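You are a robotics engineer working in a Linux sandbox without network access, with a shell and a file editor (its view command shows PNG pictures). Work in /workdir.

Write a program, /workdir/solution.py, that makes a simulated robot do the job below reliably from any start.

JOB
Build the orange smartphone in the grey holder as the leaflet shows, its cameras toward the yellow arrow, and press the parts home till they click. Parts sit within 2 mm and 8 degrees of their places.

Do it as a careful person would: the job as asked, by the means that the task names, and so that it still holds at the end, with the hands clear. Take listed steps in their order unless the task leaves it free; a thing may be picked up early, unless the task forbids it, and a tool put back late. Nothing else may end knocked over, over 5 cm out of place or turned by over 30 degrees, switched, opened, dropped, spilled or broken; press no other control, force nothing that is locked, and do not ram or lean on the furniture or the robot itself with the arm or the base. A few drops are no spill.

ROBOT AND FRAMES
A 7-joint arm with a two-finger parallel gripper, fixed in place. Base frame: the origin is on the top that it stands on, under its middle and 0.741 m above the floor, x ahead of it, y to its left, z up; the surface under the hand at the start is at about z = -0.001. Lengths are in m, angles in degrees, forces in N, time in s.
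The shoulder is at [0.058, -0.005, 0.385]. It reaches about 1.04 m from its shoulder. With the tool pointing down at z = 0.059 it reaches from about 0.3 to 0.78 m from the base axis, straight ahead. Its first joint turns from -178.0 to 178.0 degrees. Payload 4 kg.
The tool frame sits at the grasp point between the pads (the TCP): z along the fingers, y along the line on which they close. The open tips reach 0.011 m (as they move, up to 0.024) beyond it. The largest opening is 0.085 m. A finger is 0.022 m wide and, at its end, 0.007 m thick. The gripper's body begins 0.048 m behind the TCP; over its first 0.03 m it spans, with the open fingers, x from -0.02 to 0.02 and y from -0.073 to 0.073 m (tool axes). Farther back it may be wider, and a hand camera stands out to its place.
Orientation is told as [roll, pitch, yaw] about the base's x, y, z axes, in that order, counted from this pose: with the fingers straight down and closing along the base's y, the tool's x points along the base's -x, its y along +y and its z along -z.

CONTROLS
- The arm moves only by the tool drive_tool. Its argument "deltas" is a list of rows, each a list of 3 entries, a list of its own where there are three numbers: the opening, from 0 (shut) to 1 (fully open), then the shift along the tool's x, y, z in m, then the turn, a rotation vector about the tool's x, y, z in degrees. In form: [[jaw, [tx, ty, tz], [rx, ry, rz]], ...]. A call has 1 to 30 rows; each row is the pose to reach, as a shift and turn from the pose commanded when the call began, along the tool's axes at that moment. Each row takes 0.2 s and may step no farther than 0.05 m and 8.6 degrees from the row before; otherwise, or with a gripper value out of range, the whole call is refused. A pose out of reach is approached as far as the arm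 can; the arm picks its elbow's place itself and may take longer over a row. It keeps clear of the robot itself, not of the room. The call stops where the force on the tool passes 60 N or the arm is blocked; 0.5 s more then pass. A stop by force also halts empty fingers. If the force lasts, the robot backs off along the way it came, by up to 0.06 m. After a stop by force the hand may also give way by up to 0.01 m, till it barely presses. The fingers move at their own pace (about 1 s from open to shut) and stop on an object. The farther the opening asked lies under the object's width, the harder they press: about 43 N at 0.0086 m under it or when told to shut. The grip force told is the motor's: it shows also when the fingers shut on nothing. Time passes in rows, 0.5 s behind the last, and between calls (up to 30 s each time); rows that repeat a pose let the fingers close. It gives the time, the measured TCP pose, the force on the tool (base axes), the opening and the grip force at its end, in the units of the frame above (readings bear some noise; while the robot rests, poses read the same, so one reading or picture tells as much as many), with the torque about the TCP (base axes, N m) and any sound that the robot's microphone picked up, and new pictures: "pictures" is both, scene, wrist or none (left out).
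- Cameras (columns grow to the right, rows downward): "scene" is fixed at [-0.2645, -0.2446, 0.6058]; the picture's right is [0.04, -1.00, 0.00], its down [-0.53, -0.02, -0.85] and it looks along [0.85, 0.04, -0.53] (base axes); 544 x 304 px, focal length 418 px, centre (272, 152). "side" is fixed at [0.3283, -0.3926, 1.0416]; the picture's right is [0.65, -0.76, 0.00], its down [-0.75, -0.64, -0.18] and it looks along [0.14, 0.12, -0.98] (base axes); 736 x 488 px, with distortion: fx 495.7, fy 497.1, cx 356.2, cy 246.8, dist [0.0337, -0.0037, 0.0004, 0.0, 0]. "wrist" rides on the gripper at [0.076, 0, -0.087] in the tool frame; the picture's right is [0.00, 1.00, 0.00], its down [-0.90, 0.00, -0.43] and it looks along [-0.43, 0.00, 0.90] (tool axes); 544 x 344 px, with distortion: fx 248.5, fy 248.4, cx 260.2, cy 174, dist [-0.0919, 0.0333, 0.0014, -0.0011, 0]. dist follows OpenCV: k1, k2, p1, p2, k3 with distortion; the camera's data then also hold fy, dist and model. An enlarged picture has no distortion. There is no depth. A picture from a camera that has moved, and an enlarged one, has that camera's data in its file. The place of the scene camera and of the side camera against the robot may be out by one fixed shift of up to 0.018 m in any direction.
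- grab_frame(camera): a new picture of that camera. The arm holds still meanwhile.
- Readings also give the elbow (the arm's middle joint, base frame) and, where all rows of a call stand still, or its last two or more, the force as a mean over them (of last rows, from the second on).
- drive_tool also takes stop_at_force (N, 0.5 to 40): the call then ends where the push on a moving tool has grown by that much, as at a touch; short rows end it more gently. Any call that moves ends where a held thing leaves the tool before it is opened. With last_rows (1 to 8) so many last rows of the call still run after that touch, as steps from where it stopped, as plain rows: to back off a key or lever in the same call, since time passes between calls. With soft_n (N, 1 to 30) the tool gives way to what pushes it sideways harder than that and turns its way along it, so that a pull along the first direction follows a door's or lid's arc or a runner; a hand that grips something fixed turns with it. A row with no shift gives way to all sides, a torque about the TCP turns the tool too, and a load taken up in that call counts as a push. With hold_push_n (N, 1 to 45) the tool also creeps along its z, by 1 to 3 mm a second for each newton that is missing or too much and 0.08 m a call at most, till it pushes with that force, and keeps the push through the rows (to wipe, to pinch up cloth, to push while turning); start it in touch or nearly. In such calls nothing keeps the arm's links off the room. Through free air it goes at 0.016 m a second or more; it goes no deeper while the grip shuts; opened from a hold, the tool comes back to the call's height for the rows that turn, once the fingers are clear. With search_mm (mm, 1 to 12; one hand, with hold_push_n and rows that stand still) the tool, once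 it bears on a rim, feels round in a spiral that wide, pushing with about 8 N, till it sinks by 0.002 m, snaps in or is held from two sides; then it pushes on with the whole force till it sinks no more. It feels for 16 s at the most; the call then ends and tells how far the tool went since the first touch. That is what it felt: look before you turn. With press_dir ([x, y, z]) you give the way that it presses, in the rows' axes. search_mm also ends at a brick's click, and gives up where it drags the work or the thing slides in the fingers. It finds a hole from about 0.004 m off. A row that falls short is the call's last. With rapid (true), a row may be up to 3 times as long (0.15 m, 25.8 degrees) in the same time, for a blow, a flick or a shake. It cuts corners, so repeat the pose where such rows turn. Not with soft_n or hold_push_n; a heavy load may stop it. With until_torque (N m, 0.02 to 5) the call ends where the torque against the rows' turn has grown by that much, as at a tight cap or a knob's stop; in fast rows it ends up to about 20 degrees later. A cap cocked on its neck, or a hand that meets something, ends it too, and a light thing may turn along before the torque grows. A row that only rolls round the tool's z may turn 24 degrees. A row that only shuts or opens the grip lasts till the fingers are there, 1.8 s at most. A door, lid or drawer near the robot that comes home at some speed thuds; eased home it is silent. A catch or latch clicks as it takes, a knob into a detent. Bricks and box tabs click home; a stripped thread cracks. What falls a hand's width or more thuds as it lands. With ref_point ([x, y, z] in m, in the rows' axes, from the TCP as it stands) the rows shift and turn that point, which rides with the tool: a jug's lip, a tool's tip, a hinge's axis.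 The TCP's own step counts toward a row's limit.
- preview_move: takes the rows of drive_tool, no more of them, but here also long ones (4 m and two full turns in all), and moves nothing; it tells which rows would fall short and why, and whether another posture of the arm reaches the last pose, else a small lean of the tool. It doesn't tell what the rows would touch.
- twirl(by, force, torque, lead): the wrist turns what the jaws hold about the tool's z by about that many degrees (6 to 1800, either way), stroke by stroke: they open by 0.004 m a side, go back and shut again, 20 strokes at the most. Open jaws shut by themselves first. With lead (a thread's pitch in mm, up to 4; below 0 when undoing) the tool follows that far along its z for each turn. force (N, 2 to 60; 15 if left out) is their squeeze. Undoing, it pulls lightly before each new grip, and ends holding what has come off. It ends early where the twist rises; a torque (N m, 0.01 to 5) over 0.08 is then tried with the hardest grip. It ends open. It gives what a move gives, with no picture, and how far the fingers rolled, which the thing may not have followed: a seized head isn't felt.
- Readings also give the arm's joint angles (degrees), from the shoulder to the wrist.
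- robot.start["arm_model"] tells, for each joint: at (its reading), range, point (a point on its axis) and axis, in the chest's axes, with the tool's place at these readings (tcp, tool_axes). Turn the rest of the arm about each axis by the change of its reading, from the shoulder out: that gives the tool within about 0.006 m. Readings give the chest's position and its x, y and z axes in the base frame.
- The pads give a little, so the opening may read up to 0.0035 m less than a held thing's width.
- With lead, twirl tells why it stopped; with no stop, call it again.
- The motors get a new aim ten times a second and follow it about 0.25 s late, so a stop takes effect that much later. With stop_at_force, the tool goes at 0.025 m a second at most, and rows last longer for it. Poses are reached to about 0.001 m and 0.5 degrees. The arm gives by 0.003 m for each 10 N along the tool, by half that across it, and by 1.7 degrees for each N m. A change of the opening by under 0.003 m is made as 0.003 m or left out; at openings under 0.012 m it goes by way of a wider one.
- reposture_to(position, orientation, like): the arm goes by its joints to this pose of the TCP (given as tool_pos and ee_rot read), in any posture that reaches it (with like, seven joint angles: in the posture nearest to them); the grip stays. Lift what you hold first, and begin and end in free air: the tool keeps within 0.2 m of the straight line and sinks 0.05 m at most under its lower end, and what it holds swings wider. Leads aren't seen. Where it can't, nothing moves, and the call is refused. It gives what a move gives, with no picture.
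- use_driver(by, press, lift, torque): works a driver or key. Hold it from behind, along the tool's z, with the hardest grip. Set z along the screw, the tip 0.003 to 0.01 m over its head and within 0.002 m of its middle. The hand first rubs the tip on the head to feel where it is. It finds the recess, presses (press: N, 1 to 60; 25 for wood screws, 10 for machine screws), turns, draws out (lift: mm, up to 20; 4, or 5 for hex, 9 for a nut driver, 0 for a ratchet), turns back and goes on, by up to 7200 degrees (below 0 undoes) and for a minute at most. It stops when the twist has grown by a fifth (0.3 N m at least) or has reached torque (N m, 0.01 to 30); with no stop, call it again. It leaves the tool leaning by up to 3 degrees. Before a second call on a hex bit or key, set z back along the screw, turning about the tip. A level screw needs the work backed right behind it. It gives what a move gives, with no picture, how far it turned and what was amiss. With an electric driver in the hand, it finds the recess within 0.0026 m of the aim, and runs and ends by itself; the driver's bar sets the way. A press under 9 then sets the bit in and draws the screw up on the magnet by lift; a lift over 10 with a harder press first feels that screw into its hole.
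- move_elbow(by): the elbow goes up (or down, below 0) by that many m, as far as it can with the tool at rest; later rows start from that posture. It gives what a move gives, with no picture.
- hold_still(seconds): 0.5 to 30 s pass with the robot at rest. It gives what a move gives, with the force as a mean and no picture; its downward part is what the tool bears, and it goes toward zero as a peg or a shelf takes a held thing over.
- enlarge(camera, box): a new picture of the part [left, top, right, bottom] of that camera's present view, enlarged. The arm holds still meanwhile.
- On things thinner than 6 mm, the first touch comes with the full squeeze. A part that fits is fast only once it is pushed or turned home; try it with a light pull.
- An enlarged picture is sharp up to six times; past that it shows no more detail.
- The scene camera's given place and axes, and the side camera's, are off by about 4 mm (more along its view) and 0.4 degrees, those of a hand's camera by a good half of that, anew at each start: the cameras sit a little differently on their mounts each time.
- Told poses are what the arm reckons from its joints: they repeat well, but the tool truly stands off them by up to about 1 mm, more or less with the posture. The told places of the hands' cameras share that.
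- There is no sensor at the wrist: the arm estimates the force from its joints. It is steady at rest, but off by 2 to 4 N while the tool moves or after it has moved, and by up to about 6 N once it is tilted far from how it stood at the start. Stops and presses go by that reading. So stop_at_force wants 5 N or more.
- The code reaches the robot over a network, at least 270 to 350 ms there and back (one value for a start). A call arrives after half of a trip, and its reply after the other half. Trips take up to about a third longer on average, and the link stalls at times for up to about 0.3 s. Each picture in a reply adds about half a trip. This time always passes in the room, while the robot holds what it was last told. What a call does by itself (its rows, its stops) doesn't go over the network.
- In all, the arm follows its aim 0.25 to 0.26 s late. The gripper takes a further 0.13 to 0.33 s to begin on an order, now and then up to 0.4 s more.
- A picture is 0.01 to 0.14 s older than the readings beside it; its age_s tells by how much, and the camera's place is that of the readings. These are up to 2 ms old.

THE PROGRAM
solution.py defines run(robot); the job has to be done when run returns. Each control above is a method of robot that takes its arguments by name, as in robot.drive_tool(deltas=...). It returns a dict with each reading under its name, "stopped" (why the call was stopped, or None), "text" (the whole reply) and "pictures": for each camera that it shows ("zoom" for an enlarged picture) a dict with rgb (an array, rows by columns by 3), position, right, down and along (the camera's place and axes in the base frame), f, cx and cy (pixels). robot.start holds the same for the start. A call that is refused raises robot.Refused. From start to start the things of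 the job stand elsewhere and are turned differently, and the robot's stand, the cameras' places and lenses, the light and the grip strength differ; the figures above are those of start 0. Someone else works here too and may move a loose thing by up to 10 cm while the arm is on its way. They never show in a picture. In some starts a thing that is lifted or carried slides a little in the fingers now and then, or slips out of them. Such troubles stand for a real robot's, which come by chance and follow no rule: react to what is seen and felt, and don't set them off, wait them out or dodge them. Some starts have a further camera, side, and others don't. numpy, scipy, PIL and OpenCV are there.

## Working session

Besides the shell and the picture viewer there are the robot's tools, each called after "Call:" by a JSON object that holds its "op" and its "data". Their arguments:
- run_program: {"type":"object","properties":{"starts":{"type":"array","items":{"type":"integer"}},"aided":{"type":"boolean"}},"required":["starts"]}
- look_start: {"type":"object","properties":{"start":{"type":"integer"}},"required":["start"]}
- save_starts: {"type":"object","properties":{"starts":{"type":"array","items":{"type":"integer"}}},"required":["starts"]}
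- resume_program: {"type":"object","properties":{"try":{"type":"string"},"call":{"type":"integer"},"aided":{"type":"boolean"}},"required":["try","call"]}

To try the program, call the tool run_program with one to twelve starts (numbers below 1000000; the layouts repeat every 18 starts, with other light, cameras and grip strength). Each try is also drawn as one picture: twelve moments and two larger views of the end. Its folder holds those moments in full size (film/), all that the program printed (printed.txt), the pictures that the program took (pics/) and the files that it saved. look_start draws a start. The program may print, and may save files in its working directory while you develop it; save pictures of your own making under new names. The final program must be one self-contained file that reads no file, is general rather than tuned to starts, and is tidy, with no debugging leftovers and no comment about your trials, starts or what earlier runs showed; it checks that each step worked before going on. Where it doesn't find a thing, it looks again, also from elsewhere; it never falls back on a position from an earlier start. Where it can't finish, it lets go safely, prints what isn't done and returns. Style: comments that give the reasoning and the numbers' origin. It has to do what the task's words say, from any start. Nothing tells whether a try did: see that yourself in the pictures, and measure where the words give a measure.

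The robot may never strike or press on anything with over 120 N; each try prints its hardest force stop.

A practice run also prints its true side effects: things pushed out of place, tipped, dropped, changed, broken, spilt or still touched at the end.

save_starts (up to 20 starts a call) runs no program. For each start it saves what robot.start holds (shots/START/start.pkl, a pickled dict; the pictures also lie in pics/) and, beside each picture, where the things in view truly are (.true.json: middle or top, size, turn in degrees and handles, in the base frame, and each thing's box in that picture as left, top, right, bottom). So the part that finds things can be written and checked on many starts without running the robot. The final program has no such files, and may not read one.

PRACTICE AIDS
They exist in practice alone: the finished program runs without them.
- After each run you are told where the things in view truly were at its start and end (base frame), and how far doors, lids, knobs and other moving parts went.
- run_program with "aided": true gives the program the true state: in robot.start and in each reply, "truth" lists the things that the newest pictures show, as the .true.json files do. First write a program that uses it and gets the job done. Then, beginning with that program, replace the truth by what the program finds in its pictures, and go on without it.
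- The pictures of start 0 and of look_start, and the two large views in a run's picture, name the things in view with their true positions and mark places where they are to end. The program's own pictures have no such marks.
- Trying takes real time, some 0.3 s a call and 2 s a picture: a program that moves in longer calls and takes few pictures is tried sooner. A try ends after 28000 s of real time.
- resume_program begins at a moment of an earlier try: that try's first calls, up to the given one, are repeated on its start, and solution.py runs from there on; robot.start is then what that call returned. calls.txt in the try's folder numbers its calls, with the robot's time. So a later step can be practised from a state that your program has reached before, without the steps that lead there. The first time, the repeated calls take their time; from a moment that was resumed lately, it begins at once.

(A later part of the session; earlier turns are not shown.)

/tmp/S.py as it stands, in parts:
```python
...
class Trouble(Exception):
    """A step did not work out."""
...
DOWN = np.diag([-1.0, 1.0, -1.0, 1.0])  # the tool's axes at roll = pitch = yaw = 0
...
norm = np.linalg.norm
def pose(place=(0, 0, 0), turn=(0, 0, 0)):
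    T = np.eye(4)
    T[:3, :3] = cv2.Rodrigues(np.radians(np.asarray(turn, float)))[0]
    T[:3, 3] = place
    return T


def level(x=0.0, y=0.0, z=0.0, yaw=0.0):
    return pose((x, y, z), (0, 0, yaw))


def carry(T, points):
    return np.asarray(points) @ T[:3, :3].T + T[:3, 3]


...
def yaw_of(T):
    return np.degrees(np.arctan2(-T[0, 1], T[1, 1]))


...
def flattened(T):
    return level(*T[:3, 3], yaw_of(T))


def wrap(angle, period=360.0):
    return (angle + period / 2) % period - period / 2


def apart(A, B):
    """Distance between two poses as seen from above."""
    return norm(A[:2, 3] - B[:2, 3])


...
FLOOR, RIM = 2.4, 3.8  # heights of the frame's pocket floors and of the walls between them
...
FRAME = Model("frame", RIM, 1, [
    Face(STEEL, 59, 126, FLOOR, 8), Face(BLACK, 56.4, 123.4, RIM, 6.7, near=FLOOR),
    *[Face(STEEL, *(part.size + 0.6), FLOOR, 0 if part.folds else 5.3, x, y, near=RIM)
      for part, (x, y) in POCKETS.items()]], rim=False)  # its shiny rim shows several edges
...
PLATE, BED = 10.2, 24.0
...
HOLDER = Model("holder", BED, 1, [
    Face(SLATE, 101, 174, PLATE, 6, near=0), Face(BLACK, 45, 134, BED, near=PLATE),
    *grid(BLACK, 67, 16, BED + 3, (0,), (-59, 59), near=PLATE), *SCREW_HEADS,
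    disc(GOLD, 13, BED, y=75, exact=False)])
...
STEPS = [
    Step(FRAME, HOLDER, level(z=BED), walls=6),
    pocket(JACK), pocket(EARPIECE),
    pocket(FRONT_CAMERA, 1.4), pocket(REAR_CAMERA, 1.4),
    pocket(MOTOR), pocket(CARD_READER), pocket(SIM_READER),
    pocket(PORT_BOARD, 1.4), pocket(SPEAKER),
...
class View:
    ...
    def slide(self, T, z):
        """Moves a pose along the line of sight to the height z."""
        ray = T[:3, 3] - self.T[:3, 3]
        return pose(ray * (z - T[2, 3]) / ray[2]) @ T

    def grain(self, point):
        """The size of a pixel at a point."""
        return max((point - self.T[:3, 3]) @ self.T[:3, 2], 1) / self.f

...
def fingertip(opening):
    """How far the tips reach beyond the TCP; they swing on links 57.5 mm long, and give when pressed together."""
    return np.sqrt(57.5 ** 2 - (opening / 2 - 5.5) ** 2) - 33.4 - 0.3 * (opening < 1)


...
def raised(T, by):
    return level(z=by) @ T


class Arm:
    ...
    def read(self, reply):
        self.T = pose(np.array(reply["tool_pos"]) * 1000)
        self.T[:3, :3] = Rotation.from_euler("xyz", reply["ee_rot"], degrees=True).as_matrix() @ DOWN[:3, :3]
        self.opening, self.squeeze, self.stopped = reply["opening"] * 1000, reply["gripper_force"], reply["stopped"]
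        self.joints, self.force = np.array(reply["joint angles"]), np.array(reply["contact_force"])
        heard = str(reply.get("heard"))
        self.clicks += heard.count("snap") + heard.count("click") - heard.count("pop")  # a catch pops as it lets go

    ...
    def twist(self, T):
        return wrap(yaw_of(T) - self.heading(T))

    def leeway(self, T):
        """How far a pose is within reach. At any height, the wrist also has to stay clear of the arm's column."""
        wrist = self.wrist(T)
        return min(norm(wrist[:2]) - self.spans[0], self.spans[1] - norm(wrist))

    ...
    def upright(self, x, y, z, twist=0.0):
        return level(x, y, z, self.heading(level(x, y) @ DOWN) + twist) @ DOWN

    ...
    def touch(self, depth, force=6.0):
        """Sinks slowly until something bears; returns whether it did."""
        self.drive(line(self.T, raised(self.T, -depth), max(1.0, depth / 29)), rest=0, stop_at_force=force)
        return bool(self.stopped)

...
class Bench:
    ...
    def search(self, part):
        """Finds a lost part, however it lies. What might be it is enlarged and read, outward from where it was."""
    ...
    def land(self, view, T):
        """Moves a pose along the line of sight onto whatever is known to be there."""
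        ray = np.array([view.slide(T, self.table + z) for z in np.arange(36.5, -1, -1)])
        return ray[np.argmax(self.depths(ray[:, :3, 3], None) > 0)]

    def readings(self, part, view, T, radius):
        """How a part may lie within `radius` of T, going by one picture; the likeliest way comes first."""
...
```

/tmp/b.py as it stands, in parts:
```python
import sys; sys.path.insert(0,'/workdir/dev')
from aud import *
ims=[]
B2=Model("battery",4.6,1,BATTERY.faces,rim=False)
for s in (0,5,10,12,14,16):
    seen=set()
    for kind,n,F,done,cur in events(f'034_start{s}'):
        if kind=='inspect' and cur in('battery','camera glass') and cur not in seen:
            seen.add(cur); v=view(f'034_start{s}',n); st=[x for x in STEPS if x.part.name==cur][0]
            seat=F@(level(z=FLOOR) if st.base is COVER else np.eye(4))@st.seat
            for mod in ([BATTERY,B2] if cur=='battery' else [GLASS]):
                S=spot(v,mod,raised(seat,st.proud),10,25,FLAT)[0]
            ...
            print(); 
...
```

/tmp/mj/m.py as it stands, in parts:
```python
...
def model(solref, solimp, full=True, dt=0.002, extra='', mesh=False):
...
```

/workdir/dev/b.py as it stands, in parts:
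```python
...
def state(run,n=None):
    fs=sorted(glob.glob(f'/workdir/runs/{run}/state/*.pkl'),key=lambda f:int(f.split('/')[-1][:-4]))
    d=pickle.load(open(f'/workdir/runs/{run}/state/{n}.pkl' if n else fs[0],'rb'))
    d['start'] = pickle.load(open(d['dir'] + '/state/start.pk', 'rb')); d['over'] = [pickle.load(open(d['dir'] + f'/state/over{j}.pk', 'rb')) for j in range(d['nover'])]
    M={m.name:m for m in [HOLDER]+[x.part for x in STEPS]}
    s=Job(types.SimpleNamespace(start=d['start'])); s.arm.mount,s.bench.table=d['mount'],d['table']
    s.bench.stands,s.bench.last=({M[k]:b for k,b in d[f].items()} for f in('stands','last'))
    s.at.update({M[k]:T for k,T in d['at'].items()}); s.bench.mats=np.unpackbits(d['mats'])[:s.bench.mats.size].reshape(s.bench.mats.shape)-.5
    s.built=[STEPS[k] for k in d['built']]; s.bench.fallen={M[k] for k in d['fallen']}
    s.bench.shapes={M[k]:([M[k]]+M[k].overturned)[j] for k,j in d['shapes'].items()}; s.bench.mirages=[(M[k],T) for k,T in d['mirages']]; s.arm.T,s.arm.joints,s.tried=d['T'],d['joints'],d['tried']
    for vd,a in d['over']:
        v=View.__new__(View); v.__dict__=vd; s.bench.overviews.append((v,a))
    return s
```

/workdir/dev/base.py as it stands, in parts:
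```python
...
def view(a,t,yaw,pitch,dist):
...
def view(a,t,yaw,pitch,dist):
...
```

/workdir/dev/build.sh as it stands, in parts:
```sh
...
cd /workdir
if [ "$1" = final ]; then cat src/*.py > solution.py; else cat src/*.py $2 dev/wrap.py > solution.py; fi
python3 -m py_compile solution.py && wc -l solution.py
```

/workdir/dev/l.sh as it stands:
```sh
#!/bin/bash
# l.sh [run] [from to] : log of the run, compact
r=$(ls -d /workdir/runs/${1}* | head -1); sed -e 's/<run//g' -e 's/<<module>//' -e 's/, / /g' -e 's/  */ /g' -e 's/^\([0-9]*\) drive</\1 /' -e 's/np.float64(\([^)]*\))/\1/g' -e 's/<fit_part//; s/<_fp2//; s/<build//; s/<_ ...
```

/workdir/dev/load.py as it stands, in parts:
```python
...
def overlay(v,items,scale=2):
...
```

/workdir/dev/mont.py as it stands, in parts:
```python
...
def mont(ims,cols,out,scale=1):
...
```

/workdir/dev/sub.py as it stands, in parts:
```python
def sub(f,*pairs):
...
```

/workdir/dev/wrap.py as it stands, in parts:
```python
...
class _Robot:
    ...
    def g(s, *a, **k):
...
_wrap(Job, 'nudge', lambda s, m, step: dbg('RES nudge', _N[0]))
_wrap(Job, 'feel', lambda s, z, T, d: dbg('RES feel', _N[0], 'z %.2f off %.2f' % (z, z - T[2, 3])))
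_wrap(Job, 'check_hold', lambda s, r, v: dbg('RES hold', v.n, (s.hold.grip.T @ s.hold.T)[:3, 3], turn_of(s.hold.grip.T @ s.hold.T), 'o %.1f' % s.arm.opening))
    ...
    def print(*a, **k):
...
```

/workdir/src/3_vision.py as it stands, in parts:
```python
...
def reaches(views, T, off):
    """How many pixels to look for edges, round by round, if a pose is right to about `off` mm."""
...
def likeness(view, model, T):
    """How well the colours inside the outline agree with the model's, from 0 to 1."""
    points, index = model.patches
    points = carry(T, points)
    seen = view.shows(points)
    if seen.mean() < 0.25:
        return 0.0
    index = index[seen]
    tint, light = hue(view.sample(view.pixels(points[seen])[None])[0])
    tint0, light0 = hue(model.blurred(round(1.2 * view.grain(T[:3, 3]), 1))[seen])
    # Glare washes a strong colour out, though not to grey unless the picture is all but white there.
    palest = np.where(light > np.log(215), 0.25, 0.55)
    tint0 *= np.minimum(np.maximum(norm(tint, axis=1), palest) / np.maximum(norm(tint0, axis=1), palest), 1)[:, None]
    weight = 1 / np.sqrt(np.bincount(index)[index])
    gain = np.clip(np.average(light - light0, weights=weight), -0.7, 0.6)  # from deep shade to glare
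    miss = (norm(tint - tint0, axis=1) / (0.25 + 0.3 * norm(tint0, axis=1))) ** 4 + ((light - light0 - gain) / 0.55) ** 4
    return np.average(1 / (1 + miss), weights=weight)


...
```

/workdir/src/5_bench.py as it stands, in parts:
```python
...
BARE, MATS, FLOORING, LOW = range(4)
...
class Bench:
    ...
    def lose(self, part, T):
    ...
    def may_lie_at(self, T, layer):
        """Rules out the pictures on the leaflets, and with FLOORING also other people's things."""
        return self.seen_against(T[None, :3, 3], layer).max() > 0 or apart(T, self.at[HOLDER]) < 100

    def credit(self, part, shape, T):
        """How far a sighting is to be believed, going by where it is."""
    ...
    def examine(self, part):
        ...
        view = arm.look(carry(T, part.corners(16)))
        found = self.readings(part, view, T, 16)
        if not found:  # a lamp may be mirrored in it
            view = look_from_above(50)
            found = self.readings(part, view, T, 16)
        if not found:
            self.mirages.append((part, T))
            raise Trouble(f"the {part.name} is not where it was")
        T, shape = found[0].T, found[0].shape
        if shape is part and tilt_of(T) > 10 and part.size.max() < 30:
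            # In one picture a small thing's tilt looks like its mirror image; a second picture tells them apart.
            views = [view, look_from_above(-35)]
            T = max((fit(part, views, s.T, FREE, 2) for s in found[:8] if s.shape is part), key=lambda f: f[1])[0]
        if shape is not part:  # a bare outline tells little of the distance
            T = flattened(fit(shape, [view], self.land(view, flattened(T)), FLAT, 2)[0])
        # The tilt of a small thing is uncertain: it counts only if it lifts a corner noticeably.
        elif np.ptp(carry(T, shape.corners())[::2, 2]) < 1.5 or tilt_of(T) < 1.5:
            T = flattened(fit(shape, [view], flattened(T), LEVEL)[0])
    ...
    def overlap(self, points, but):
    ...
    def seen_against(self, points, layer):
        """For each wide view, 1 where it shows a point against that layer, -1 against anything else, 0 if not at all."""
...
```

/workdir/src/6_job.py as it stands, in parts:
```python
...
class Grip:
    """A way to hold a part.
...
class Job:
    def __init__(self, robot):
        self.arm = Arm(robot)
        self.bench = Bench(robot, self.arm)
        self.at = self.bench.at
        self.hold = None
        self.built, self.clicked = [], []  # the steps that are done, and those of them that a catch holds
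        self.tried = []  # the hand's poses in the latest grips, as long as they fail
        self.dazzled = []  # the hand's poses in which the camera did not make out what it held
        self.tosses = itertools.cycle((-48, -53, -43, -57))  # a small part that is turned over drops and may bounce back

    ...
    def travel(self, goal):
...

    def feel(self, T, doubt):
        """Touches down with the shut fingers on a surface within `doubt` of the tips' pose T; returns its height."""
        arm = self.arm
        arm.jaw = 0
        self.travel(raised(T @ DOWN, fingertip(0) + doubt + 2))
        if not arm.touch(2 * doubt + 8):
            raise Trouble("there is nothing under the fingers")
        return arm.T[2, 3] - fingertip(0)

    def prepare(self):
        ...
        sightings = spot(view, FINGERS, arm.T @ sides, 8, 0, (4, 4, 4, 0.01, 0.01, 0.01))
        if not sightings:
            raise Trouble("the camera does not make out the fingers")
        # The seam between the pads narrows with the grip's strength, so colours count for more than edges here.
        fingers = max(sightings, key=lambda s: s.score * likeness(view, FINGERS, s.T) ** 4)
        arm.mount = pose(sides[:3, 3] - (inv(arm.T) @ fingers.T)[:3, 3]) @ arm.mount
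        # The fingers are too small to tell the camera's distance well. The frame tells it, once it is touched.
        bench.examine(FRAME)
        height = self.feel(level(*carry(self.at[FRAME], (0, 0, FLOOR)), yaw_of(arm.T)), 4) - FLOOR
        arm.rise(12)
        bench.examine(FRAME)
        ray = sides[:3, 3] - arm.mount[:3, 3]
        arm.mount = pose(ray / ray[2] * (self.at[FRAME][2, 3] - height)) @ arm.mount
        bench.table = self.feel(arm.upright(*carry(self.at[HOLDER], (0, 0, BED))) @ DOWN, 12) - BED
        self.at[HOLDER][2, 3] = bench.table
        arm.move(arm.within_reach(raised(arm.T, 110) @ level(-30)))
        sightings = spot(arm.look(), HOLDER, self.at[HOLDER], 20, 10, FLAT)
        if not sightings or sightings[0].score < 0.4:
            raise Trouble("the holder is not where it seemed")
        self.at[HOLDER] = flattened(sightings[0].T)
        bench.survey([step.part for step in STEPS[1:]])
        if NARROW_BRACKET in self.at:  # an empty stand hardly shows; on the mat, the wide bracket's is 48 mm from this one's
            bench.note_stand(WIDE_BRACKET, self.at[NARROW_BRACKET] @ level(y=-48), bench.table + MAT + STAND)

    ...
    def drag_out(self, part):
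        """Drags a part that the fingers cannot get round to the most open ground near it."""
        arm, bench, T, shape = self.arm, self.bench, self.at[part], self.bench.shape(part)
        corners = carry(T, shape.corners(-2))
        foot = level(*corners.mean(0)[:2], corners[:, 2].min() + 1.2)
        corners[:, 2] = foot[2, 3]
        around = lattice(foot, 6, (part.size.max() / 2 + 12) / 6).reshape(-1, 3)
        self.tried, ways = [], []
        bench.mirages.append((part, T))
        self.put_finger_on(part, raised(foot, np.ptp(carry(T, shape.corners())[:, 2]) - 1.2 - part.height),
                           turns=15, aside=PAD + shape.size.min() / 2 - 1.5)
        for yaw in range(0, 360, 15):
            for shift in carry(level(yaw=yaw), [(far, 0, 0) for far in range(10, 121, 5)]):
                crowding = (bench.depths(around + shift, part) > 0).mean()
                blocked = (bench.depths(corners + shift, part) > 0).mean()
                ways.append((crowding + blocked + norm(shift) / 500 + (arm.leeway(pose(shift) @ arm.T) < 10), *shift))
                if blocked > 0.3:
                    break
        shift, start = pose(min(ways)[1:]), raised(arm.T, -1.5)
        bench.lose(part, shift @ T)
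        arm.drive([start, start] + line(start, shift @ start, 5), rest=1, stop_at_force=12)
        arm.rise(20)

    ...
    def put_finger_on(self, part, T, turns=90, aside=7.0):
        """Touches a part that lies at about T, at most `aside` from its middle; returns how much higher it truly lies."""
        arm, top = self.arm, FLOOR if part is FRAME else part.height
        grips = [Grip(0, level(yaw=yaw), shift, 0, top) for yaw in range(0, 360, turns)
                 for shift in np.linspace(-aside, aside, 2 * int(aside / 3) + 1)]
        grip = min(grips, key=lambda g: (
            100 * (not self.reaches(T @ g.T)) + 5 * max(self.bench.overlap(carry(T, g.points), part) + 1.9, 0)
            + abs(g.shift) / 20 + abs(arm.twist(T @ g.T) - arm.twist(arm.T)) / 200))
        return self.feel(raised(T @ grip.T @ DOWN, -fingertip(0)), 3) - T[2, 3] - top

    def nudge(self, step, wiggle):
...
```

View /tmp/m.png

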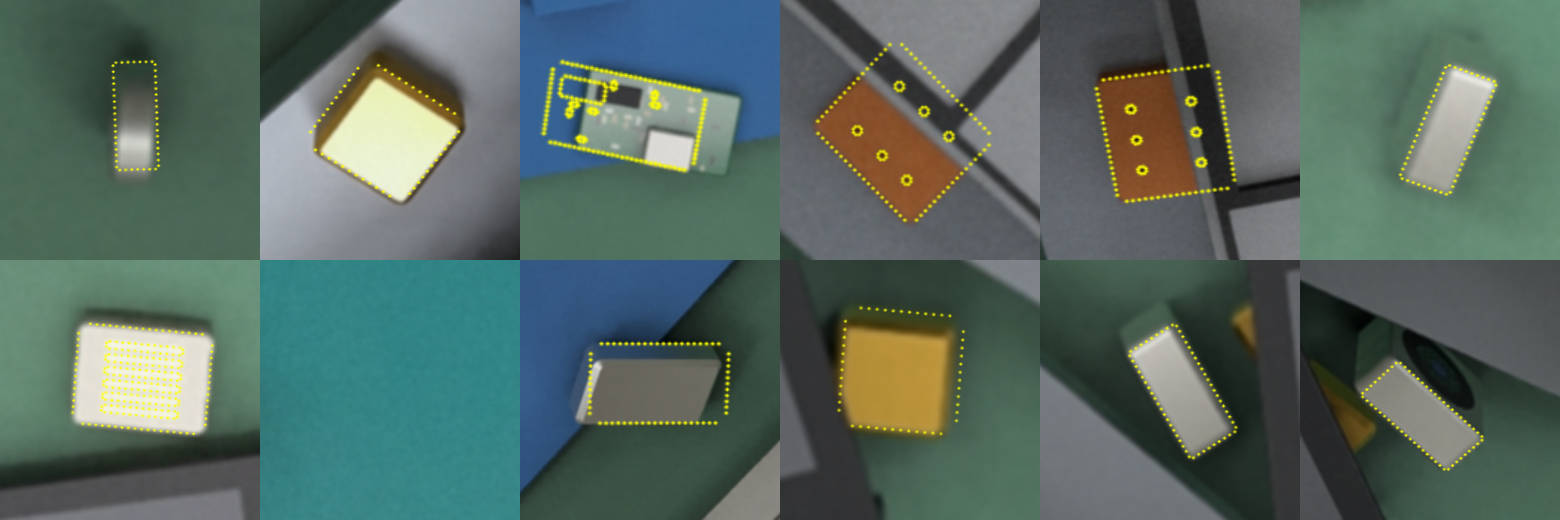

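```bash
cd /workdir/dev; cat > ev3.py <<'E'
"""ev3.py RUN start:part:view... -> readings at the middle of stored views"""
from b import *
import os
if os.path.exists('/tmp/m.png'): os.remove('/tmp/m.png')
M={m.name:m for m in [HOLDER]+[x.part for x in STEPS]}
ims=[]
for a in sys.argv[2:]:
    st,name,*views=a.split(':'); run=f'{sys.argv[1]}_start{st}'; part=next(m for k,m in M.items() if name in k)
    ns=sorted(int(f.split('/')[-1][:-4]) for f in glob.glob(f'/workdir/runs/{run}/state/*.pkl'))
    for n in map(int,views):
        s=state(run,max([k for k in ns if k<=n])); b=s.bench; b.fallen.add(part); b.at.pop(part,None); v=view(run,n)
        P=b.land(v,level(*carry(v.T,[*(v.shape/2-v.centre)/v.f*100,100])))
        R=b.readings(part,v,P,16 if v.T[2,3]<300 else 10); print(st,n,'g%.2f'%v.grain(P[:3,3]),[(round(float(r.score),2),([part]+part.overturned).index(r.shape),round(float(apart(v.slide(r.T,P[2,3]),P)),1)) for r in R[:3]])
        ims.append(overlay(v,[(R[0].shape,R[0].T)] if R else [],1)[:,100:444])
mont(ims,5,'/tmp/m.png',.9)
E
grep -n "look<" ../runs/081_start88/log.txt | awk -F'[: ]' '$2>745 && $2<900 {print $2,$3}' | grep -v tiles | cut -c1-40 | tr '\n' ' '; python3 ev3.py 081 76:front:275:288:296 86:rear:473:584:590 88:jack:751:755:757
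```

```text
746 look<_look2<search<g<fit_part<_fp2<a 747 look<_look2<search<g<fit_part<_fp2<a 748 look<_look2<search<g<fit_part<_fp2<a 749 look<_look2<search<g<fit_part<_fp2<a 751 look<_look2<examine<g<approach<pick 753 look<_look2<oversee<approach<pick<fi 755 look<_look2<examine<g<approach<pick 757 look<_look2<examine<g<approach<pick 759 look<_look2<look_from_above<examine< 769 look<_look2<search<g<approach<pick 770 look<_look2<search<g<approach<pick 771 look<_look2<search<g<approach<pick 772 look<_look2<search<g<approach<pick 774 look<_look2<search<g<approach<pick 775 look<_look2<search<g<approach<pick 776 look<_look2<search<g<approach<pick 777 look<_look2<search<g<approach<pick 779 look<_look2<search<g<approach<pick 780 look<_look2<search<g<approach<pick 781 look<_look2<search<g<approach<pick 785 look<_look2<search<g<approach<pick 786 look<_look2<search<g<approach<pick 787 look<_look2<search<g<approach<pick 788 look<_look2<search<g<approach<pick 790 look<_look2<search<g<approach<pick 791 look<_look2<search<g<approach<pick 792 look<_look2<search<g<approach<pick 793 look<_look2<search<g<approach<pick 797 look<_look2<search<g<approach<pick 799 look<_look2<search<g<approach<pick 800 look<_look2<search<g<approach<pick 804 look<_look2<search<g<approach<pick 806 look<_look2<search<g<approach<pick 810 look<_look2<search<g<approach<pick 811 look<_look2<search<g<approach<pick 812 look<_look2<search<g<approach<pick 813 look<_look2<search<g<approach<pick 814 look<_look2<search<g<approach<pick 816 look<_look2<search<g<approach<pick 817 look<_look2<search<g<approach<pick 818 look<_look2<search<g<approach<pick 822 look<_look2<search<g<approach<pick 823 look<_look2<search<g<approach<pick 835 look<_look2<search<g<approach<pick 841 look<_look2<search<g<approach<pick 846 look<_look2<search<g<approach<pick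 850 look<_look2<search<g<approach<pick 851 look<_look2<search<g<approach<pick 858 look<_look2<search<g<approach<pick 859 look<_look2<search<g<approach<pick 860 look<_look2<search<g<approach<pick 868 look<_look2<search<g<approach<pick 869 look<_look2<search<g<approach<pick 870 look<_look2<search<g<approach<pick 871 look<_look2<search<g<approach<pick 881 look<_look2<search<g<approach<pick 882 look<_look2<search<g<approach<pick 885 look<_look2<search<g<fit_part<_fp2<a 891 look<_look2<search<g<fit_part<_fp2<a 892 look<_look2<search<g<fit_part<_fp2<a 893 look<_look2<search<g<fit_part<_fp2<a 895 look<_look2<search<g<fit_part<_fp2<a 896 look<_look2<search<g<fit_part<_fp2<a 897 look<_look2<search<g<fit_part<_fp2<a 899 look<_look2<search<g<fit_part<_fp2<a 76 275 g0.12 [(0.65, 1, 0.5), (0.62, 1, 0.5), (0.55, 2, 0.8)]
76 288 g0.13 [(0.58, 0, 2.6), (0.57, 2, 1.9), (0.55, 2, 2.0)]
76 296 g0.27 [(0.54, 2, 2.8), (0.53, 2, 2.9)]
86 473 g0.27 [(0.6, 2, 2.1)]
86 584 g0.12 [(0.8, 1, 4.0)]
86 590 g0.13 [(0.8, 1, 3.3)]
88 751 g0.13 [(0.61, 2, 10.1)]
88 755 g0.12 [(0.67, 2, 2.0)]
88 757 g0.12 [(0.67, 2, 9.6), (0.66, 2, 9.7), (0.64, 1, 9.1)]
```

View /tmp/m.png

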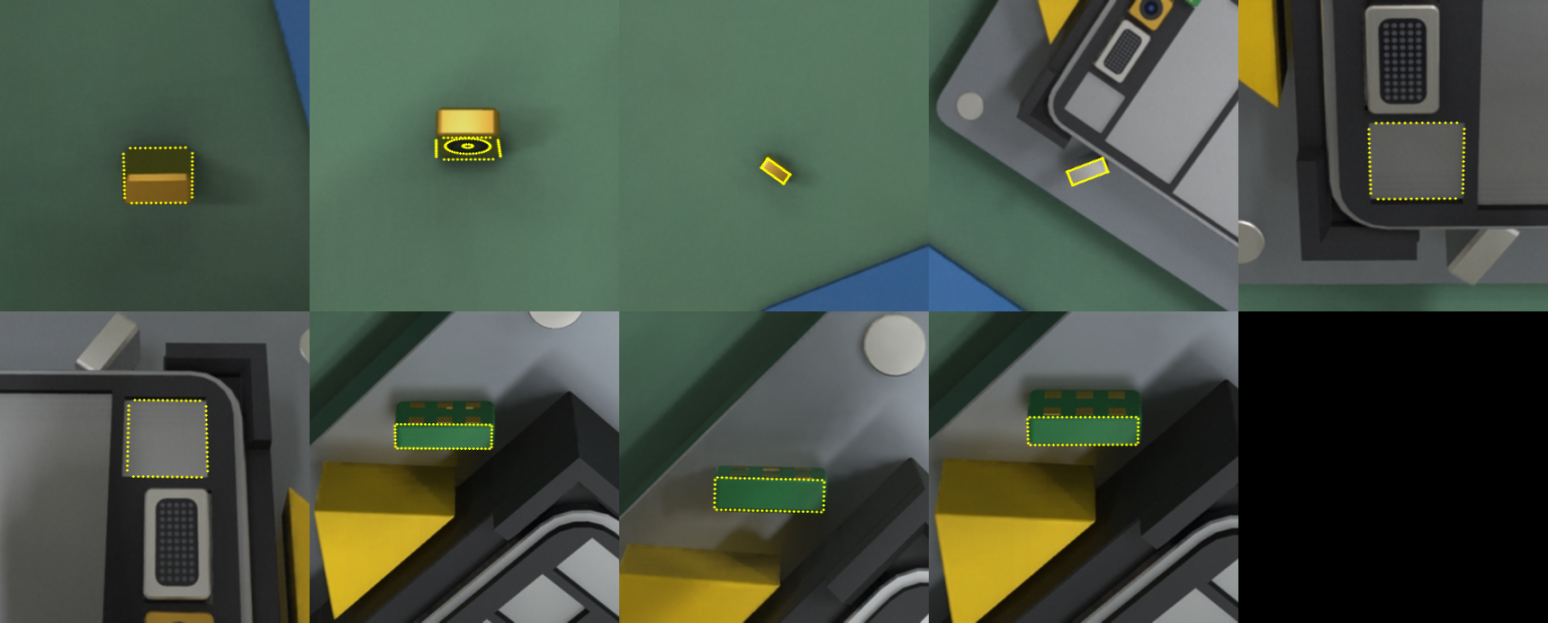

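```bash
cd /workdir; python3 - <<'E'
exec(open('dev/sub.py').read())
sub('src/3_vision.py',
"""    miss = (norm(tint - tint0, axis=1) / (0.25 + 0.3 * norm(tint0, axis=1))) ** 4 + ((light - light0 - gain) / 0.55) ** 4
""","""    uneven = (light - light0 - gain) / (0.55 if len(model.faces) > 1 else 0.3)  # unlike faces shine differently
    miss = (norm(tint - tint0, axis=1) / (0.25 + 0.3 * norm(tint0, axis=1))) ** 4 + uneven ** 4
""")
sub('src/5_bench.py',
"""        T, shape = found[0].T, found[0].shape
""","""        # A screw's head or an empty pocket beside it may look more like it than it does itself.
        places = [self.land(view, flattened(s.T)) for s in found]
        place = places[np.argmax([s.score * (0.01 + self.credit(part, s.shape, P)) for s, P in zip(found, places)])]
        found = [s for s, P in zip(found, places) if apart(P, place) < 3 + part.size.max() / 3]
        T, shape = found[0].T, found[0].shape
""",
"""        \"\"\"Rules out the pictures on the leaflets, and with FLOORING also other people's things.\"\"\"
        return self.seen_against(T[None, :3, 3], layer).max() > 0 or apart(T, self.at[HOLDER]) < 100
""","""        \"\"\"Rules out the robot's bolts, the pictures on the leaflets, and with FLOORING other people's things.\"\"\"
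        return norm(T[:2, 3]) > 150 and self.seen_against(T[None, :3, 3], layer).max() > 0 or apart(T, self.at[HOLDER]) < 100
""")
sub('src/6_job.py',
"""        self.dazzled = []""","""        self.dragged = []  # the places that parts were dragged from and toward
        self.dazzled = []""",
"""                ways.append((crowding + blocked + norm(shift) / 500 + (arm.leeway(pose(shift) @ arm.T) < 10), *shift))
""","""                again = sum(apart(pose(shift) @ foot, P) < 20 for P in self.dragged)
                ways.append((crowding + blocked + 0.2 * again + norm(shift) / 500 + (arm.leeway(pose(shift) @ arm.T) < 10), *shift))
""",
"""        bench.lose(part, shift @ T)
""","""        bench.lose(part, shift @ T)
        self.dragged += [foot, shift @ foot]
""",
"""        grips = [Grip(0, level(yaw=yaw), shift, 0, top) for yaw in range(0, 360, turns)
                 for shift in np.linspace(-aside, aside, 2 * int(aside / 3) + 1)]
        grip = min(grips, key=lambda g: (
            100 * (not self.reaches(T @ g.T)) + 5 * max(self.bench.overlap(carry(T, g.points), part) + 1.9, 0)
            + abs(g.shift) / 20 + abs(arm.twist(T @ g.T) - arm.twist(arm.T)) / 200))
        return self.feel(raised(T @ grip.T @ DOWN, -fingertip(0)), 3) - T[2, 3] - top
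""","""        stances = [(shift, 0) for shift in np.linspace(-aside, aside, 2 * int(aside / 3) + 1)] + [(0, 20), (0, 40)]
        grips = [Grip(0, level(yaw=yaw), *stance, top, top) for yaw in range(0, 360, turns) for stance in stances]
        hand = T @ min(grips, key=lambda g: (
            999 * (not self.reaches(T @ g.T)) + 5 * max(self.bench.overlap(carry(T, g.points), part) + 1.9, 0)
            + abs(g.shift) / 20 + g.lean + abs(arm.twist(T @ g.T) - arm.twist(arm.T)) / 200)).T
        return self.feel(hand, 3)
""",
"""    def feel(self, T, doubt):
        \"\"\"Touches down with the shut fingers on a surface within `doubt` of the tips' pose T; returns its height.\"\"\"
        arm = self.arm
        arm.jaw = 0
        self.travel(raised(T @ DOWN, fingertip(0) + doubt + 2))
        if not arm.touch(2 * doubt + 8):
            raise Trouble("there is nothing under the fingers")
        return arm.T[2, 3] - fingertip(0)
""","""    def feel(self, hand, doubt):
        \"\"\"Touches down with the shut fingers within `doubt` of a pose of the hand; returns how much higher that was.\"\"\"
        arm = self.arm
        arm.jaw = 0
        self.travel(raised(hand, doubt + 2))
        if not arm.touch(2 * doubt + 8):
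            raise Trouble("there is nothing under the fingers")
        return arm.T[2, 3] - hand[2, 3]
""",
"""        height = self.feel(level(*carry(self.at[FRAME], (0, 0, FLOOR)), yaw_of(arm.T)), 4) - FLOOR
""","""        T = self.at[FRAME]
        height = T[2, 3] + self.feel(level(*carry(T, (0, 0, FLOOR + fingertip(0))), yaw_of(arm.T)) @ DOWN, 4)
""",
"""        bench.table = self.feel(arm.upright(*carry(self.at[HOLDER], (0, 0, BED))) @ DOWN, 12) - BED
        self.at[HOLDER][2, 3] = bench.table
""","""        self.at[HOLDER][2, 3] += self.feel(arm.upright(*carry(self.at[HOLDER], (0, 0, BED + fingertip(0)))), 12)
        bench.table = self.at[HOLDER][2, 3]
""")
sub('dev/wrap.py',"'z %.2f off %.2f' % (z, z - T[2, 3])","'z %.2f off %.2f' % (T[2, 3] + z - fingertip(0), z)")
E
cat dev/land.py; python3 dev/land.py 063 065 081; grep -n "bolt\|fingerprint" runs/081_start80/log.txt | grep plan | cut -c1-120 | tail -5
```

```text
import sys,glob,re,collections,ast
import numpy as np
for run in sys.argv[1:]:
    D=collections.defaultdict(list)
    for f in sorted(glob.glob(f'/workdir/runs/{run}*/log.txt')):
        part=None;arm=False
        for l in open(f):
            m=re.search(r'====== (.*) call',l)
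            if m: part=m[1]
            if 'grip<let_go<place' in l: arm=True
            if arm and 'RES inspect' in l:
                v=ast.literal_eval(l[l.index('['):]); D[part].append('%.1f'%np.hypot(*v[:2])+('/%.0f'%v[3] if abs(v[3])>3 and part not in('vibration motor','fingerprint sensor') else '')); arm=False
            if arm and l.startswith('>>>'): D[part].append('X'); arm=False
    print(run)
    for k,v in D.items(): print('  %-20s'%k,' '.join(v))
063
  frame                0.6 0.7 0.8 0.2 0.2 0.5 1.3 1.7 0.1 0.4
  earpiece             0.1 0.1 0.1 0.3 0.3 0.0 0.2 0.1 0.1
  front camera         0.3 0.2 0.2 0.1 0.5 0.4 0.1 0.3 0.0
  memory card reader   0.3 0.2 0.2 0.3 0.1 0.2 0.3 0.1 0.2
  sim reader           0.2 0.2 0.1 0.3 0.3 0.2 0.3 0.2 0.6
  headphone jack       0.3 0.3 0.1 0.5 0.4 0.3 0.2 0.3 0.2
  rear camera          0.3 0.4 0.2 0.2 0.2 0.4 0.4 0.1
  vibration motor      0.2 0.3 0.5 0.3 0.3 0.5 0.5 0.2
  charging port board  0.3 0.4 0.2 0.4 0.5 0.1 0.3 0.2
  loudspeaker          0.5 0.2 0.3 0.5 0.6 0.4 0.2 0.3
  main board           0.2 0.1 0.2 0.4 0.4 0.4 0.6 0.2
  large shield         0.3 0.4 0.1 0.5 0.3 0.1 0.2 0.3
  small shield         0.4 0.1 0.2 0.2 0.2 0.3 0.2
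  battery              0.2 0.7 0.3 0.5 0.3 0.3 0.3
  wide bracket         0.4/4 0.4 0.3 0.3 0.1 0.1 0.3
  narrow bracket       0.2 0.7 0.6 0.2 0.2 0.6
  orange cover         0.4 0.4 0.6 0.1 0.2 0.5
  fingerprint sensor   0.3 0.4 0.4 0.3 0.2 0.6
  camera glass         0.2 0.3 0.1 0.6 0.2 0.1/-6
065
  frame                0.5 0.3 0.4 0.2 0.2 0.4 0.3 0.5 1.0 0.8
  headphone jack       0.2 0.3 0.2 0.2 0.1 0.2 0.2 0.2 0.2 0.4
  earpiece             0.3 0.3 0.4 0.3 0.3 0.2 0.3 0.2 0.4 0.0
  front camera         0.2 0.3 0.4/4 0.4 0.1 0.1 0.1 0.3 0.1 0.6
  rear camera          0.3 0.2 0.2/4 0.5 0.2 0.2 0.1 0.6 0.7 0.2
  vibration motor      0.5 0.4 0.3 0.1 0.1 0.3 0.4 0.3 0.3 0.3
  memory card reader   0.2 0.3 0.2 0.2 0.3 0.3 0.3 0.3 0.3 0.2
  sim reader           0.2 0.3 0.2 0.2 0.2 0.2 0.3 0.3 0.4 0.3
  charging port board  0.1 0.2 0.4 0.4 0.1 0.2 0.3 0.3 0.1 0.4
  loudspeaker          0.3 0.3 0.3 0.2 0.5 0.4 0.5 0.5 0.4 0.2
  main board           0.2 0.1 0.4 0.4 0.5 0.2 0.3 0.5 0.5 0.3
  large shield         0.2 0.3 0.3 0.4 0.3 0.3 0.1 0.3 0.3 0.1
  small shield         0.7 0.4 0.4 0.5 0.2 0.3 0.2 0.2 X 0.3
  battery              0.4 0.3 0.5 0.3 0.4 0.3 0.2 0.2 0.1
  wide bracket         0.4 0.4 0.1 0.3 0.3 0.6 0.1 0.2 0.2
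  narrow bracket       0.8 0.4 0.7 0.8 0.4 0.7 0.7 0.6 0.7
  orange cover         0.3 0.5 0.4 0.0 0.5 0.7 1.2 0.9 0.5
  fingerprint sensor   0.1 0.6 0.4 0.4 0.4 0.6 0.3 0.1 0.3
  camera glass         0.3 4.4/5 0.3 0.2 0.2 0.1 0.1 0.4 0.6
081
  frame                0.1 0.2 0.6 0.6 0.4 0.6 0.3 0.5 0.5 1.0 0.3
  headphone jack       0.2 0.2 0.2 0.2 0.2 0.3 0.3 0.3 0.3 0.2
  earpiece             0.1 0.5 0.0 0.3 0.4 0.2 1.0 0.2 0.3 0.1
  rear camera          0.3 0.3 0.1 0.1 0.2 0.4 0.6 0.3
  vibration motor      0.5 0.3 0.5 0.4 0.2 0.1 0.1
  memory card reader   0.1 0.2 0.3 0.1 0.2 0.1 0.3 0.2
  sim reader           0.1 0.2 0.4 0.3 0.1 0.1 0.2 0.3 0.2
  charging port board  0.3 0.2 0.1 0.2 0.7 0.3 0.1 0.4 0.4 0.1
  loudspeaker          0.3 0.1 0.3 0.0 0.7 0.3 0.4 0.1 0.6
  main board           0.2 0.4 0.3 0.2 0.4 0.2 0.2 0.1 0.3 0.4
  large shield         0.2 0.2 0.2 0.3 0.1 0.4 0.1 0.1 0.4
  small shield         0.1 1.8 0.4 0.1 X 0.3 0.4 0.2 0.3 0.3
  front camera         0.3 0.2 0.4 0.3 0.3 0.3 0.1 0.5 0.1 0.1
  battery              0.4 0.8 0.3 0.4 0.1 0.8 0.5
  narrow bracket       0.6 0.3 0.6 0.4 0.8 0.7
  orange cover         0.4 0.2 0.4 0.4 0.4 0.3 0.5
  fingerprint sensor   0.1 0.6 0.2 0.2 0.2 0.3 0.6
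  wide bracket         0.2 0.2 0.2 0.3 0.0 0.2 0.1
  camera glass         0.6 3.3 0.2 0.2
1609:   # RES plan fingerprint sensor 0 [108.12, -11.18, -4.04, -7.0, 0.0] None
1617:   # RES plan fingerprint sensor 0 [108.12, -11.18, -4.04, -7.0, 0.0] None
1625:   # RES plan fingerprint sensor 0 [108.12, -11.18, -4.04, -7.0, 0.0] None
1633:   # RES plan fingerprint sensor 0 [108.12, -11.18, -4.04, -7.0, 0.0] None
1641:   # RES plan fingerprint sensor 0 [108.12, -11.18, -4.04, -7.0, 0.0] None
```

```bash
cd /workdir; python3 - <<'E'
import glob,re,ast,numpy as np
for f in sorted(glob.glob('/workdir/runs/0[68][351]*/log.txt')):
    L=open(f).read().split('\n'); part=None; arm=None
    for i,l in enumerate(L):
        m=re.search(r'====== (.*) call',l)
        if m: part=m[1]
        if 'grip<let_go<place' in l: arm=i
        bad=False
        if arm and 'RES inspect' in l:
            v=ast.literal_eval(l[l.index('['):]); bad=np.hypot(*v[:2])>1.5 and part!='frame'
            if not bad: arm=None
        if arm and l.startswith('>>>'): bad=True
        if bad:
            print('=====',f.split('/')[-2],part)
            pl=[x for x in L[:arm] if 'RES plan' in x][-1]; print(pl[pl.index("('w'"):])
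            hold=[x for x in L[:arm] if 'RES hold' in x][-1]; print(hold)
            prev=[x for x in L[:arm] if x[:1].isdigit() and ' F ' in x][-1]
            for x in [prev]+L[arm:arm+2]+[l]: print(re.sub(r'<\S*','',x)[:170])
            arm=None
E
```

```text
===== 065_start66 camera glass
('w', 15, 'yaw', -90, 'shift', 0.0, 'lean', 0, 'foot 0', 'turn', 0, 'doubts', 0)
   # RES hold 880 [-0.17 -0.09  0.12] [0.05 1.63 0.58] o 14.9
879 drive 9  t 1781.8 [380.6, -149.5, 56.1] [1.5, -0.2, 131.9] F [0.9, 0.7, 0.8] o 14.9 39.1   
881 drive 1  t 1784.0 [380.7, -149.5, 56.1] [1.4, -0.2, 131.9] F [0.8, 0.8, 0.7] o 18.9 0.1   
882 drive 5  t 1785.8 [380.6, -149.1, 67.3] [1.4, -0.2, 131.9] F [0.7, 0.2, -1.8] o 18.9 0.0   
   # RES inspect 884 camera glass [1.41, -4.18, 1.2, 4.65, 0.0]
===== 065_start73 small shield
('w', 14, 'yaw', -90, 'shift', 0.0, 'lean', 0, 'foot 0', 'turn', 0, 'doubts', 0)
   # RES hold 517 [-0.16 -0.43  0.13] [-0.23  0.36  1.47] o 14.1
516 drive 6  t 1007.4 [557.9, -217.7, 55.1] [0.3, 0.2, -148.0] F [-0.7, -0.1, -0.1] o 14.1 37.5   
518 drive 1  t 1010.1 [558.0, -217.8, 54.9] [0.2, 0.2, -148.0] F [-0.7, -0.9, 1.4] o 18.1 0.0   
519 drive 5  t 1012.0 [557.7, -217.7, 66.4] [0.3, 0.2, -148.0] F [-0.5, -0.1, -1.5] o 17.8 0.1   
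>>> the small shield is not where it was
===== 081_start77 small shield
('w', 16, 'yaw', 0, 'shift', 2.8, 'lean', 0, 'foot 0', 'turn', 0, 'doubts', 0)
   # RES hold 782 [ 0.91  0.59 -1.33] [-0.04 -0.24  0.96] o 16.0
783 drive 9  t 1690.9 [381.3, -53.7, 49.3] [0.1, 0.3, -134.1] F [-1.9, -1.9, 0.0] o 16.0 37.0   
784 drive 1  t 1692.5 [381.4, -53.7, 49.3] [0.1, 0.3, -134.1] F [-1.6, -2.0, -0.1] o 20.3 0.0   
785 drive 5  t 1694.5 [380.6, -54.0, 60.7] [0.1, 0.3, -134.1] F [-1.9, -1.0, -1.2] o 20.3 0.1   
   # RES inspect 787 small shield [-1.64, -0.64, 1.2, -1.3, 0.0]
===== 081_start80 small shield
('w', 14, 'yaw', -90, 'shift', 0.0, 'lean', 0, 'foot 0', 'turn', 0, 'doubts', 0)
   # RES hold 587 [ 0.13 -0.29  0.22] [-0.4  -0.   -0.64] o 14.0
586 drive 9  t 1139.9 [584.0, 317.5, 52.0] [-0.2, 0.5, -87.1] F [0.4, 1.6, -2.2] o 14.0 36.1   
588 drive 1  t 1142.6 [584.0, 317.5, 51.9] [-0.2, 0.5, -87.1] F [0.4, 1.6, -2.1] o 17.9 0.1   
589 drive 5  t 1144.5 [584.4, 317.9, 63.5] [-0.2, 0.5, -87.1] F [-0.3, 0.3, -4.6] o 17.9 0.0   
>>> the small shield does not lie flat at its seat
===== 081_start80 camera glass
('w', 15, 'yaw', 180, 'shift', 0.0, 'lean', 0, 'foot 0', 'turn', 0, 'doubts', 0)
   # RES hold 1063 [-0.01 -0.1   0.14] [ 0.14 -0.41 -0.18] o 14.8
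1062 drive 6  t 2069.2 [554.1, 335.2, 56.7] [0.1, -0.4, -176.1] F [-2.0, -2.2, -3.3] o 14.8 33.9   
1064 drive 1  t 2071.2 [554.1, 335.3, 56.8] [0.1, -0.4, -176.1] F [-2.0, -2.3, -3.3] o 18.7 0.1   
1065 drive 5  t 2073.1 [553.5, 334.8, 68.6] [0.1, -0.4, -176.1] F [-1.5, -2.5, -5.5] o 18.7 0.0   
   # RES inspect 1067 camera glass [-2.54, -2.05, 1.2, 0.91, 0.0]
```

```bash
cd /workdir; dev/l.sh 081_start80 1066 1102 | sed 's/<[a-z_0-9<]*//' | cut -c1-175; dev/w.sh 081 4 0.7 80:1067 80:1075 80:1084 80:1098
```

```text
1066 follow 7 t 2075.9 [509.4 331.7 68.7] [0.2 0.0 -176.1] F [-2.4 0.8 -3.9] o 0.0 36.3 [43 57 12 82 -15 42 -21] 
1067 look {box: [175 72 338 175]}
 # spot camera glass 1067 [(0.98 [552.08 333.09 30.86 3.54 0.09])] 0.1s
 # fit locate orange cover [1067] [574.84 285.13 22.86 2.63 0.0] d [-0.74 -0.24 0.0 -1.67 0.0]
 # RES shift 0.8
 # RES inspect 1067 camera glass [-2.54 -2.05 1.2 0.91 0.0]
1068 follow 7 t 2078.8 [551.8 333.3 68.1] [-0.2 0.2 -176.6] F [-2.2 0.0 -3.8] o 0.0 36.5 [41 60 13 74 -16 47 -20] 
1069 follow 4 t 2080.4 [552.3 333.2 62.3] [-0.2 0.2 -176.6] F [-0.1 -0.6 -1.4] o 0.0 36.3 [41 61 13 74 -16 47 -20] 
1070 touch 15 {stop_at_force: 6.0} t 2084.0 [552.6 333.3 57.0] [-0.1 -0.2 -176.6] F [-2.6 1.4 -1.1] o 0.0 35.3 row 13 
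 # RES feel 1070 z 33.46 off -0.20
1071 nudge 9 t 2086.6 [554.9 335.4 56.9] [-0.2 -0.3 -177.1] F [-3.2 -1.2 -1.5] o 0.0 35.2 
1072 rise 5 t 2088.4 [554.3 335.1 67.3] [-0.2 -0.2 -177.1] F [-0.4 0.6 -3.1] o 0.0 36.1 
 # RES nudge 1072
1073 follow 7 t 2090.6 [510.1 333.5 68.6] [0.1 0.1 -177.1] F [-0.2 -0.9 -3.1] o 0.0 36.0 [44 57 13 82 -16 42 -22] 
1074 look {box: [178 73 339 175]}
 # spot camera glass 1074 [(0.97 [552.75 333.46 30.86 1.82 0.1])] 0.1s
 # fit locate orange cover [1074] [575.34 285.42 22.86 2.47 0.0] d [0.5 0.26 0.0 -0.16 0.0]
 # RES inspect 1074 camera glass [-2.5 -2.04 1.2 -0.65 0.0]
1075 follow 7 t 2093.6 [552.0 332.8 68.6] [-0.1 -0.2 -178.2] F [-1.9 0.5 -3.0] o 0.0 36.0 [41 61 13 73 -16 48 -21] 
1076 follow 4 t 2095.2 [553.7 333.5 62.3] [0.1 0.3 -178.2] F [-0.8 0.0 -3.9] o 0.0 36.7 [41 61 14 73 -16 47 -22] 
1077 touch 15 {stop_at_force: 6.0} t 2098.3 [554.1 334.0 57.0] [0.1 0.2 -178.2] F [-1.4 0.3 -1.6] o 0.0 35.3 row 11 
 # RES feel 1077 z 33.46 off -0.20
1078 nudge 9 t 2100.9 [555.2 335.7 56.6] [0.1 0.1 -177.7] F [-3.1 -1.4 -0.9] o 0.0 36.1 
1079 nudge 18 t 2105.3 [557.1 337.0 56.2] [0.0 0.3 -177.7] F [-1.6 1.3 1.6] o 0.0 35.8 
1080 rise 5 t 2107.1 [557.6 336.1 65.7] [0.1 0.2 -177.7] F [-2.9 -2.4 -4.8] o 0.0 36.0 
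 # RES nudge 1080
1081 follow 7 t 2109.4 [509.8 333.7 68.6] [0.1 0.2 -177.7] F [-1.8 -1.3 -2.5] o 0.0 35.9 [44 57 13 82 -16 42 -22] 
1082 look {box: [175 70 338 174]}
 # spot camera glass 1082 [(0.98 [554.99 332.19 30.86 -0.48 0.08])] 0.1s
 # fit locate orange cover [1082] [575.15 285.26 22.86 2.47 0.0] d [-0.19 -0.16 0.0 0.0 0.0]
 # RES inspect 1082 camera glass [-0.12 -3.24 1.2 -2.95 0.0]
>>> the camera glass does not go home as it lies
1083 follow 4 t 2111.6 [509.6 333.6 80.4] [0.1 0.2 -177.7] F [-1.3 0.4 -4.4] o 0.0 35.9 
 # RES ====== camera glass call 1083 real 2477
 # RES plan camera glass 0 [554.99 332.19 30.86 -0.48 0.0] (w 15 yaw 180 shift 0.0 lean 0 foot 0 turn 0 doubts 0)
1084 follow 7 t 2115.2 [555.1 332.7 69.0] [-0.1 -0.1 179.6] F [-1.2 0.6 -2.6] o 45.5 0.0 [40 61 14 73 -16 48 -24] 
1085 look {box: [202 165 316 237]}
 # readings 1085 [(0.93 0 [554.63 332.42 29.98 0.04 3.84])]
 # fit examine camera glass [1085] [554.42 332.58 29.67 -0.43 0.12] d [-0.2 0.16 -0.31] [-0.12 0.02 -0.47] share 0.98
 # RES examine 1085 0 [554.42 332.58 29.67 -0.43 0.0]
 # RES plan camera glass 0 [554.42 332.58 29.67 -0.43 0.0] (w 15 yaw 180 shift 0.0 lean 0 foot 0 turn 0 doubts 0)
1086 follow 7 t 2118.8 [554.0 332.6 58.7] [0.0 -0.1 179.6] F [-2.9 -0.4 -3.4] o 19.5 0.1 
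 # fit pick camera glass [1085] [555.08 332.57 30.66 -1.44 0.13] d [ 0.03 -0. -0. ] [-0.11 -0.07 -1.01] share 0.96
1087 jog 8 t 2121.2 [555.8 332.5 54.8] [0.0 -0.1 179.6] F [-2.1 0.5 -2.5] o 19.5 0.0 
1088 jog 8 t 2123.6 [555.0 332.7 54.9] [-0.1 -0.1 179.6] F [-2.3 -0.6 -2.8] o 19.5 0.1 
1089 grip 1 t 2125.2 [555.0 332.7 54.9] [0.0 -0.1 179.6] F [-2.3 -0.6 -2.8] o 16.4 0.1 
1090 grip 1 t 2127.2 [555.3 334.7 61.8] [-0.3 0.0 179.7] F [-4.2 0.1 7.7] o 4.4 30.8 
>>> the fingers missed the camera glass
1091 grip 1 t 2129.7 [555.5 334.9 63.3] [-0.3 -0.1 179.7] F [-1.1 0.1 -3.0] o 20.0 0.0 
1092 follow 4 t 2131.3 [555.4 333.0 66.7] [0.1 -0.2 179.7] F [-2.1 -0.4 -4.2] o 20.0 0.0 
1093 follow 4 t 2132.9 [555.7 334.7 75.1] [-0.3 -0.1 179.7] F [-1.5 -1.3 -4.1] o 20.0 0.1 
 # RES ====== camera glass call 1093 real 2496
1094 follow 7 t 2135.6 [509.5 335.4 68.6] [-0.2 0.3 179.7] F [-2.1 -0.1 -3.0] o 0.0 36.5 [44 57 13 82 -16 42 -25] 
1095 look {box: [170 68 339 175]}
1096 look {box: [177 73 333 172]}
1097 follow 5 t 2141.5 [508.8 286.0 69.0] [0.1 0.1 179.7] F [-1.2 0.2 -3.7] o 0.0 36.0 
1098 look {box: [75 72 232 171]}
1099 follow 5 t 2143.8 [509.7 334.7 68.1] [-0.3 0.2 179.6] F [-1.5 -0.3 -2.7] o 0.0 36.2 
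>>> the camera glass is not where it was
1100 follow 4 t 2148.3 [509.6 335.5 79.8] [-0.3 0.3 179.6] F [-2.1 -0.5 -5.0] o 0.0 36.0 
 # RES ====== camera glass call 1100 real 2517
1101 follow 17 t 2152.6 [554.9 335.3 310.3] [0.1 0.0 124.0] F [-1.9 -0.4 -3.2] o 0.0 36.4 [47 45 29 60 -21 80 -78] 
1102 look {box: [0 0 544 344]}
```

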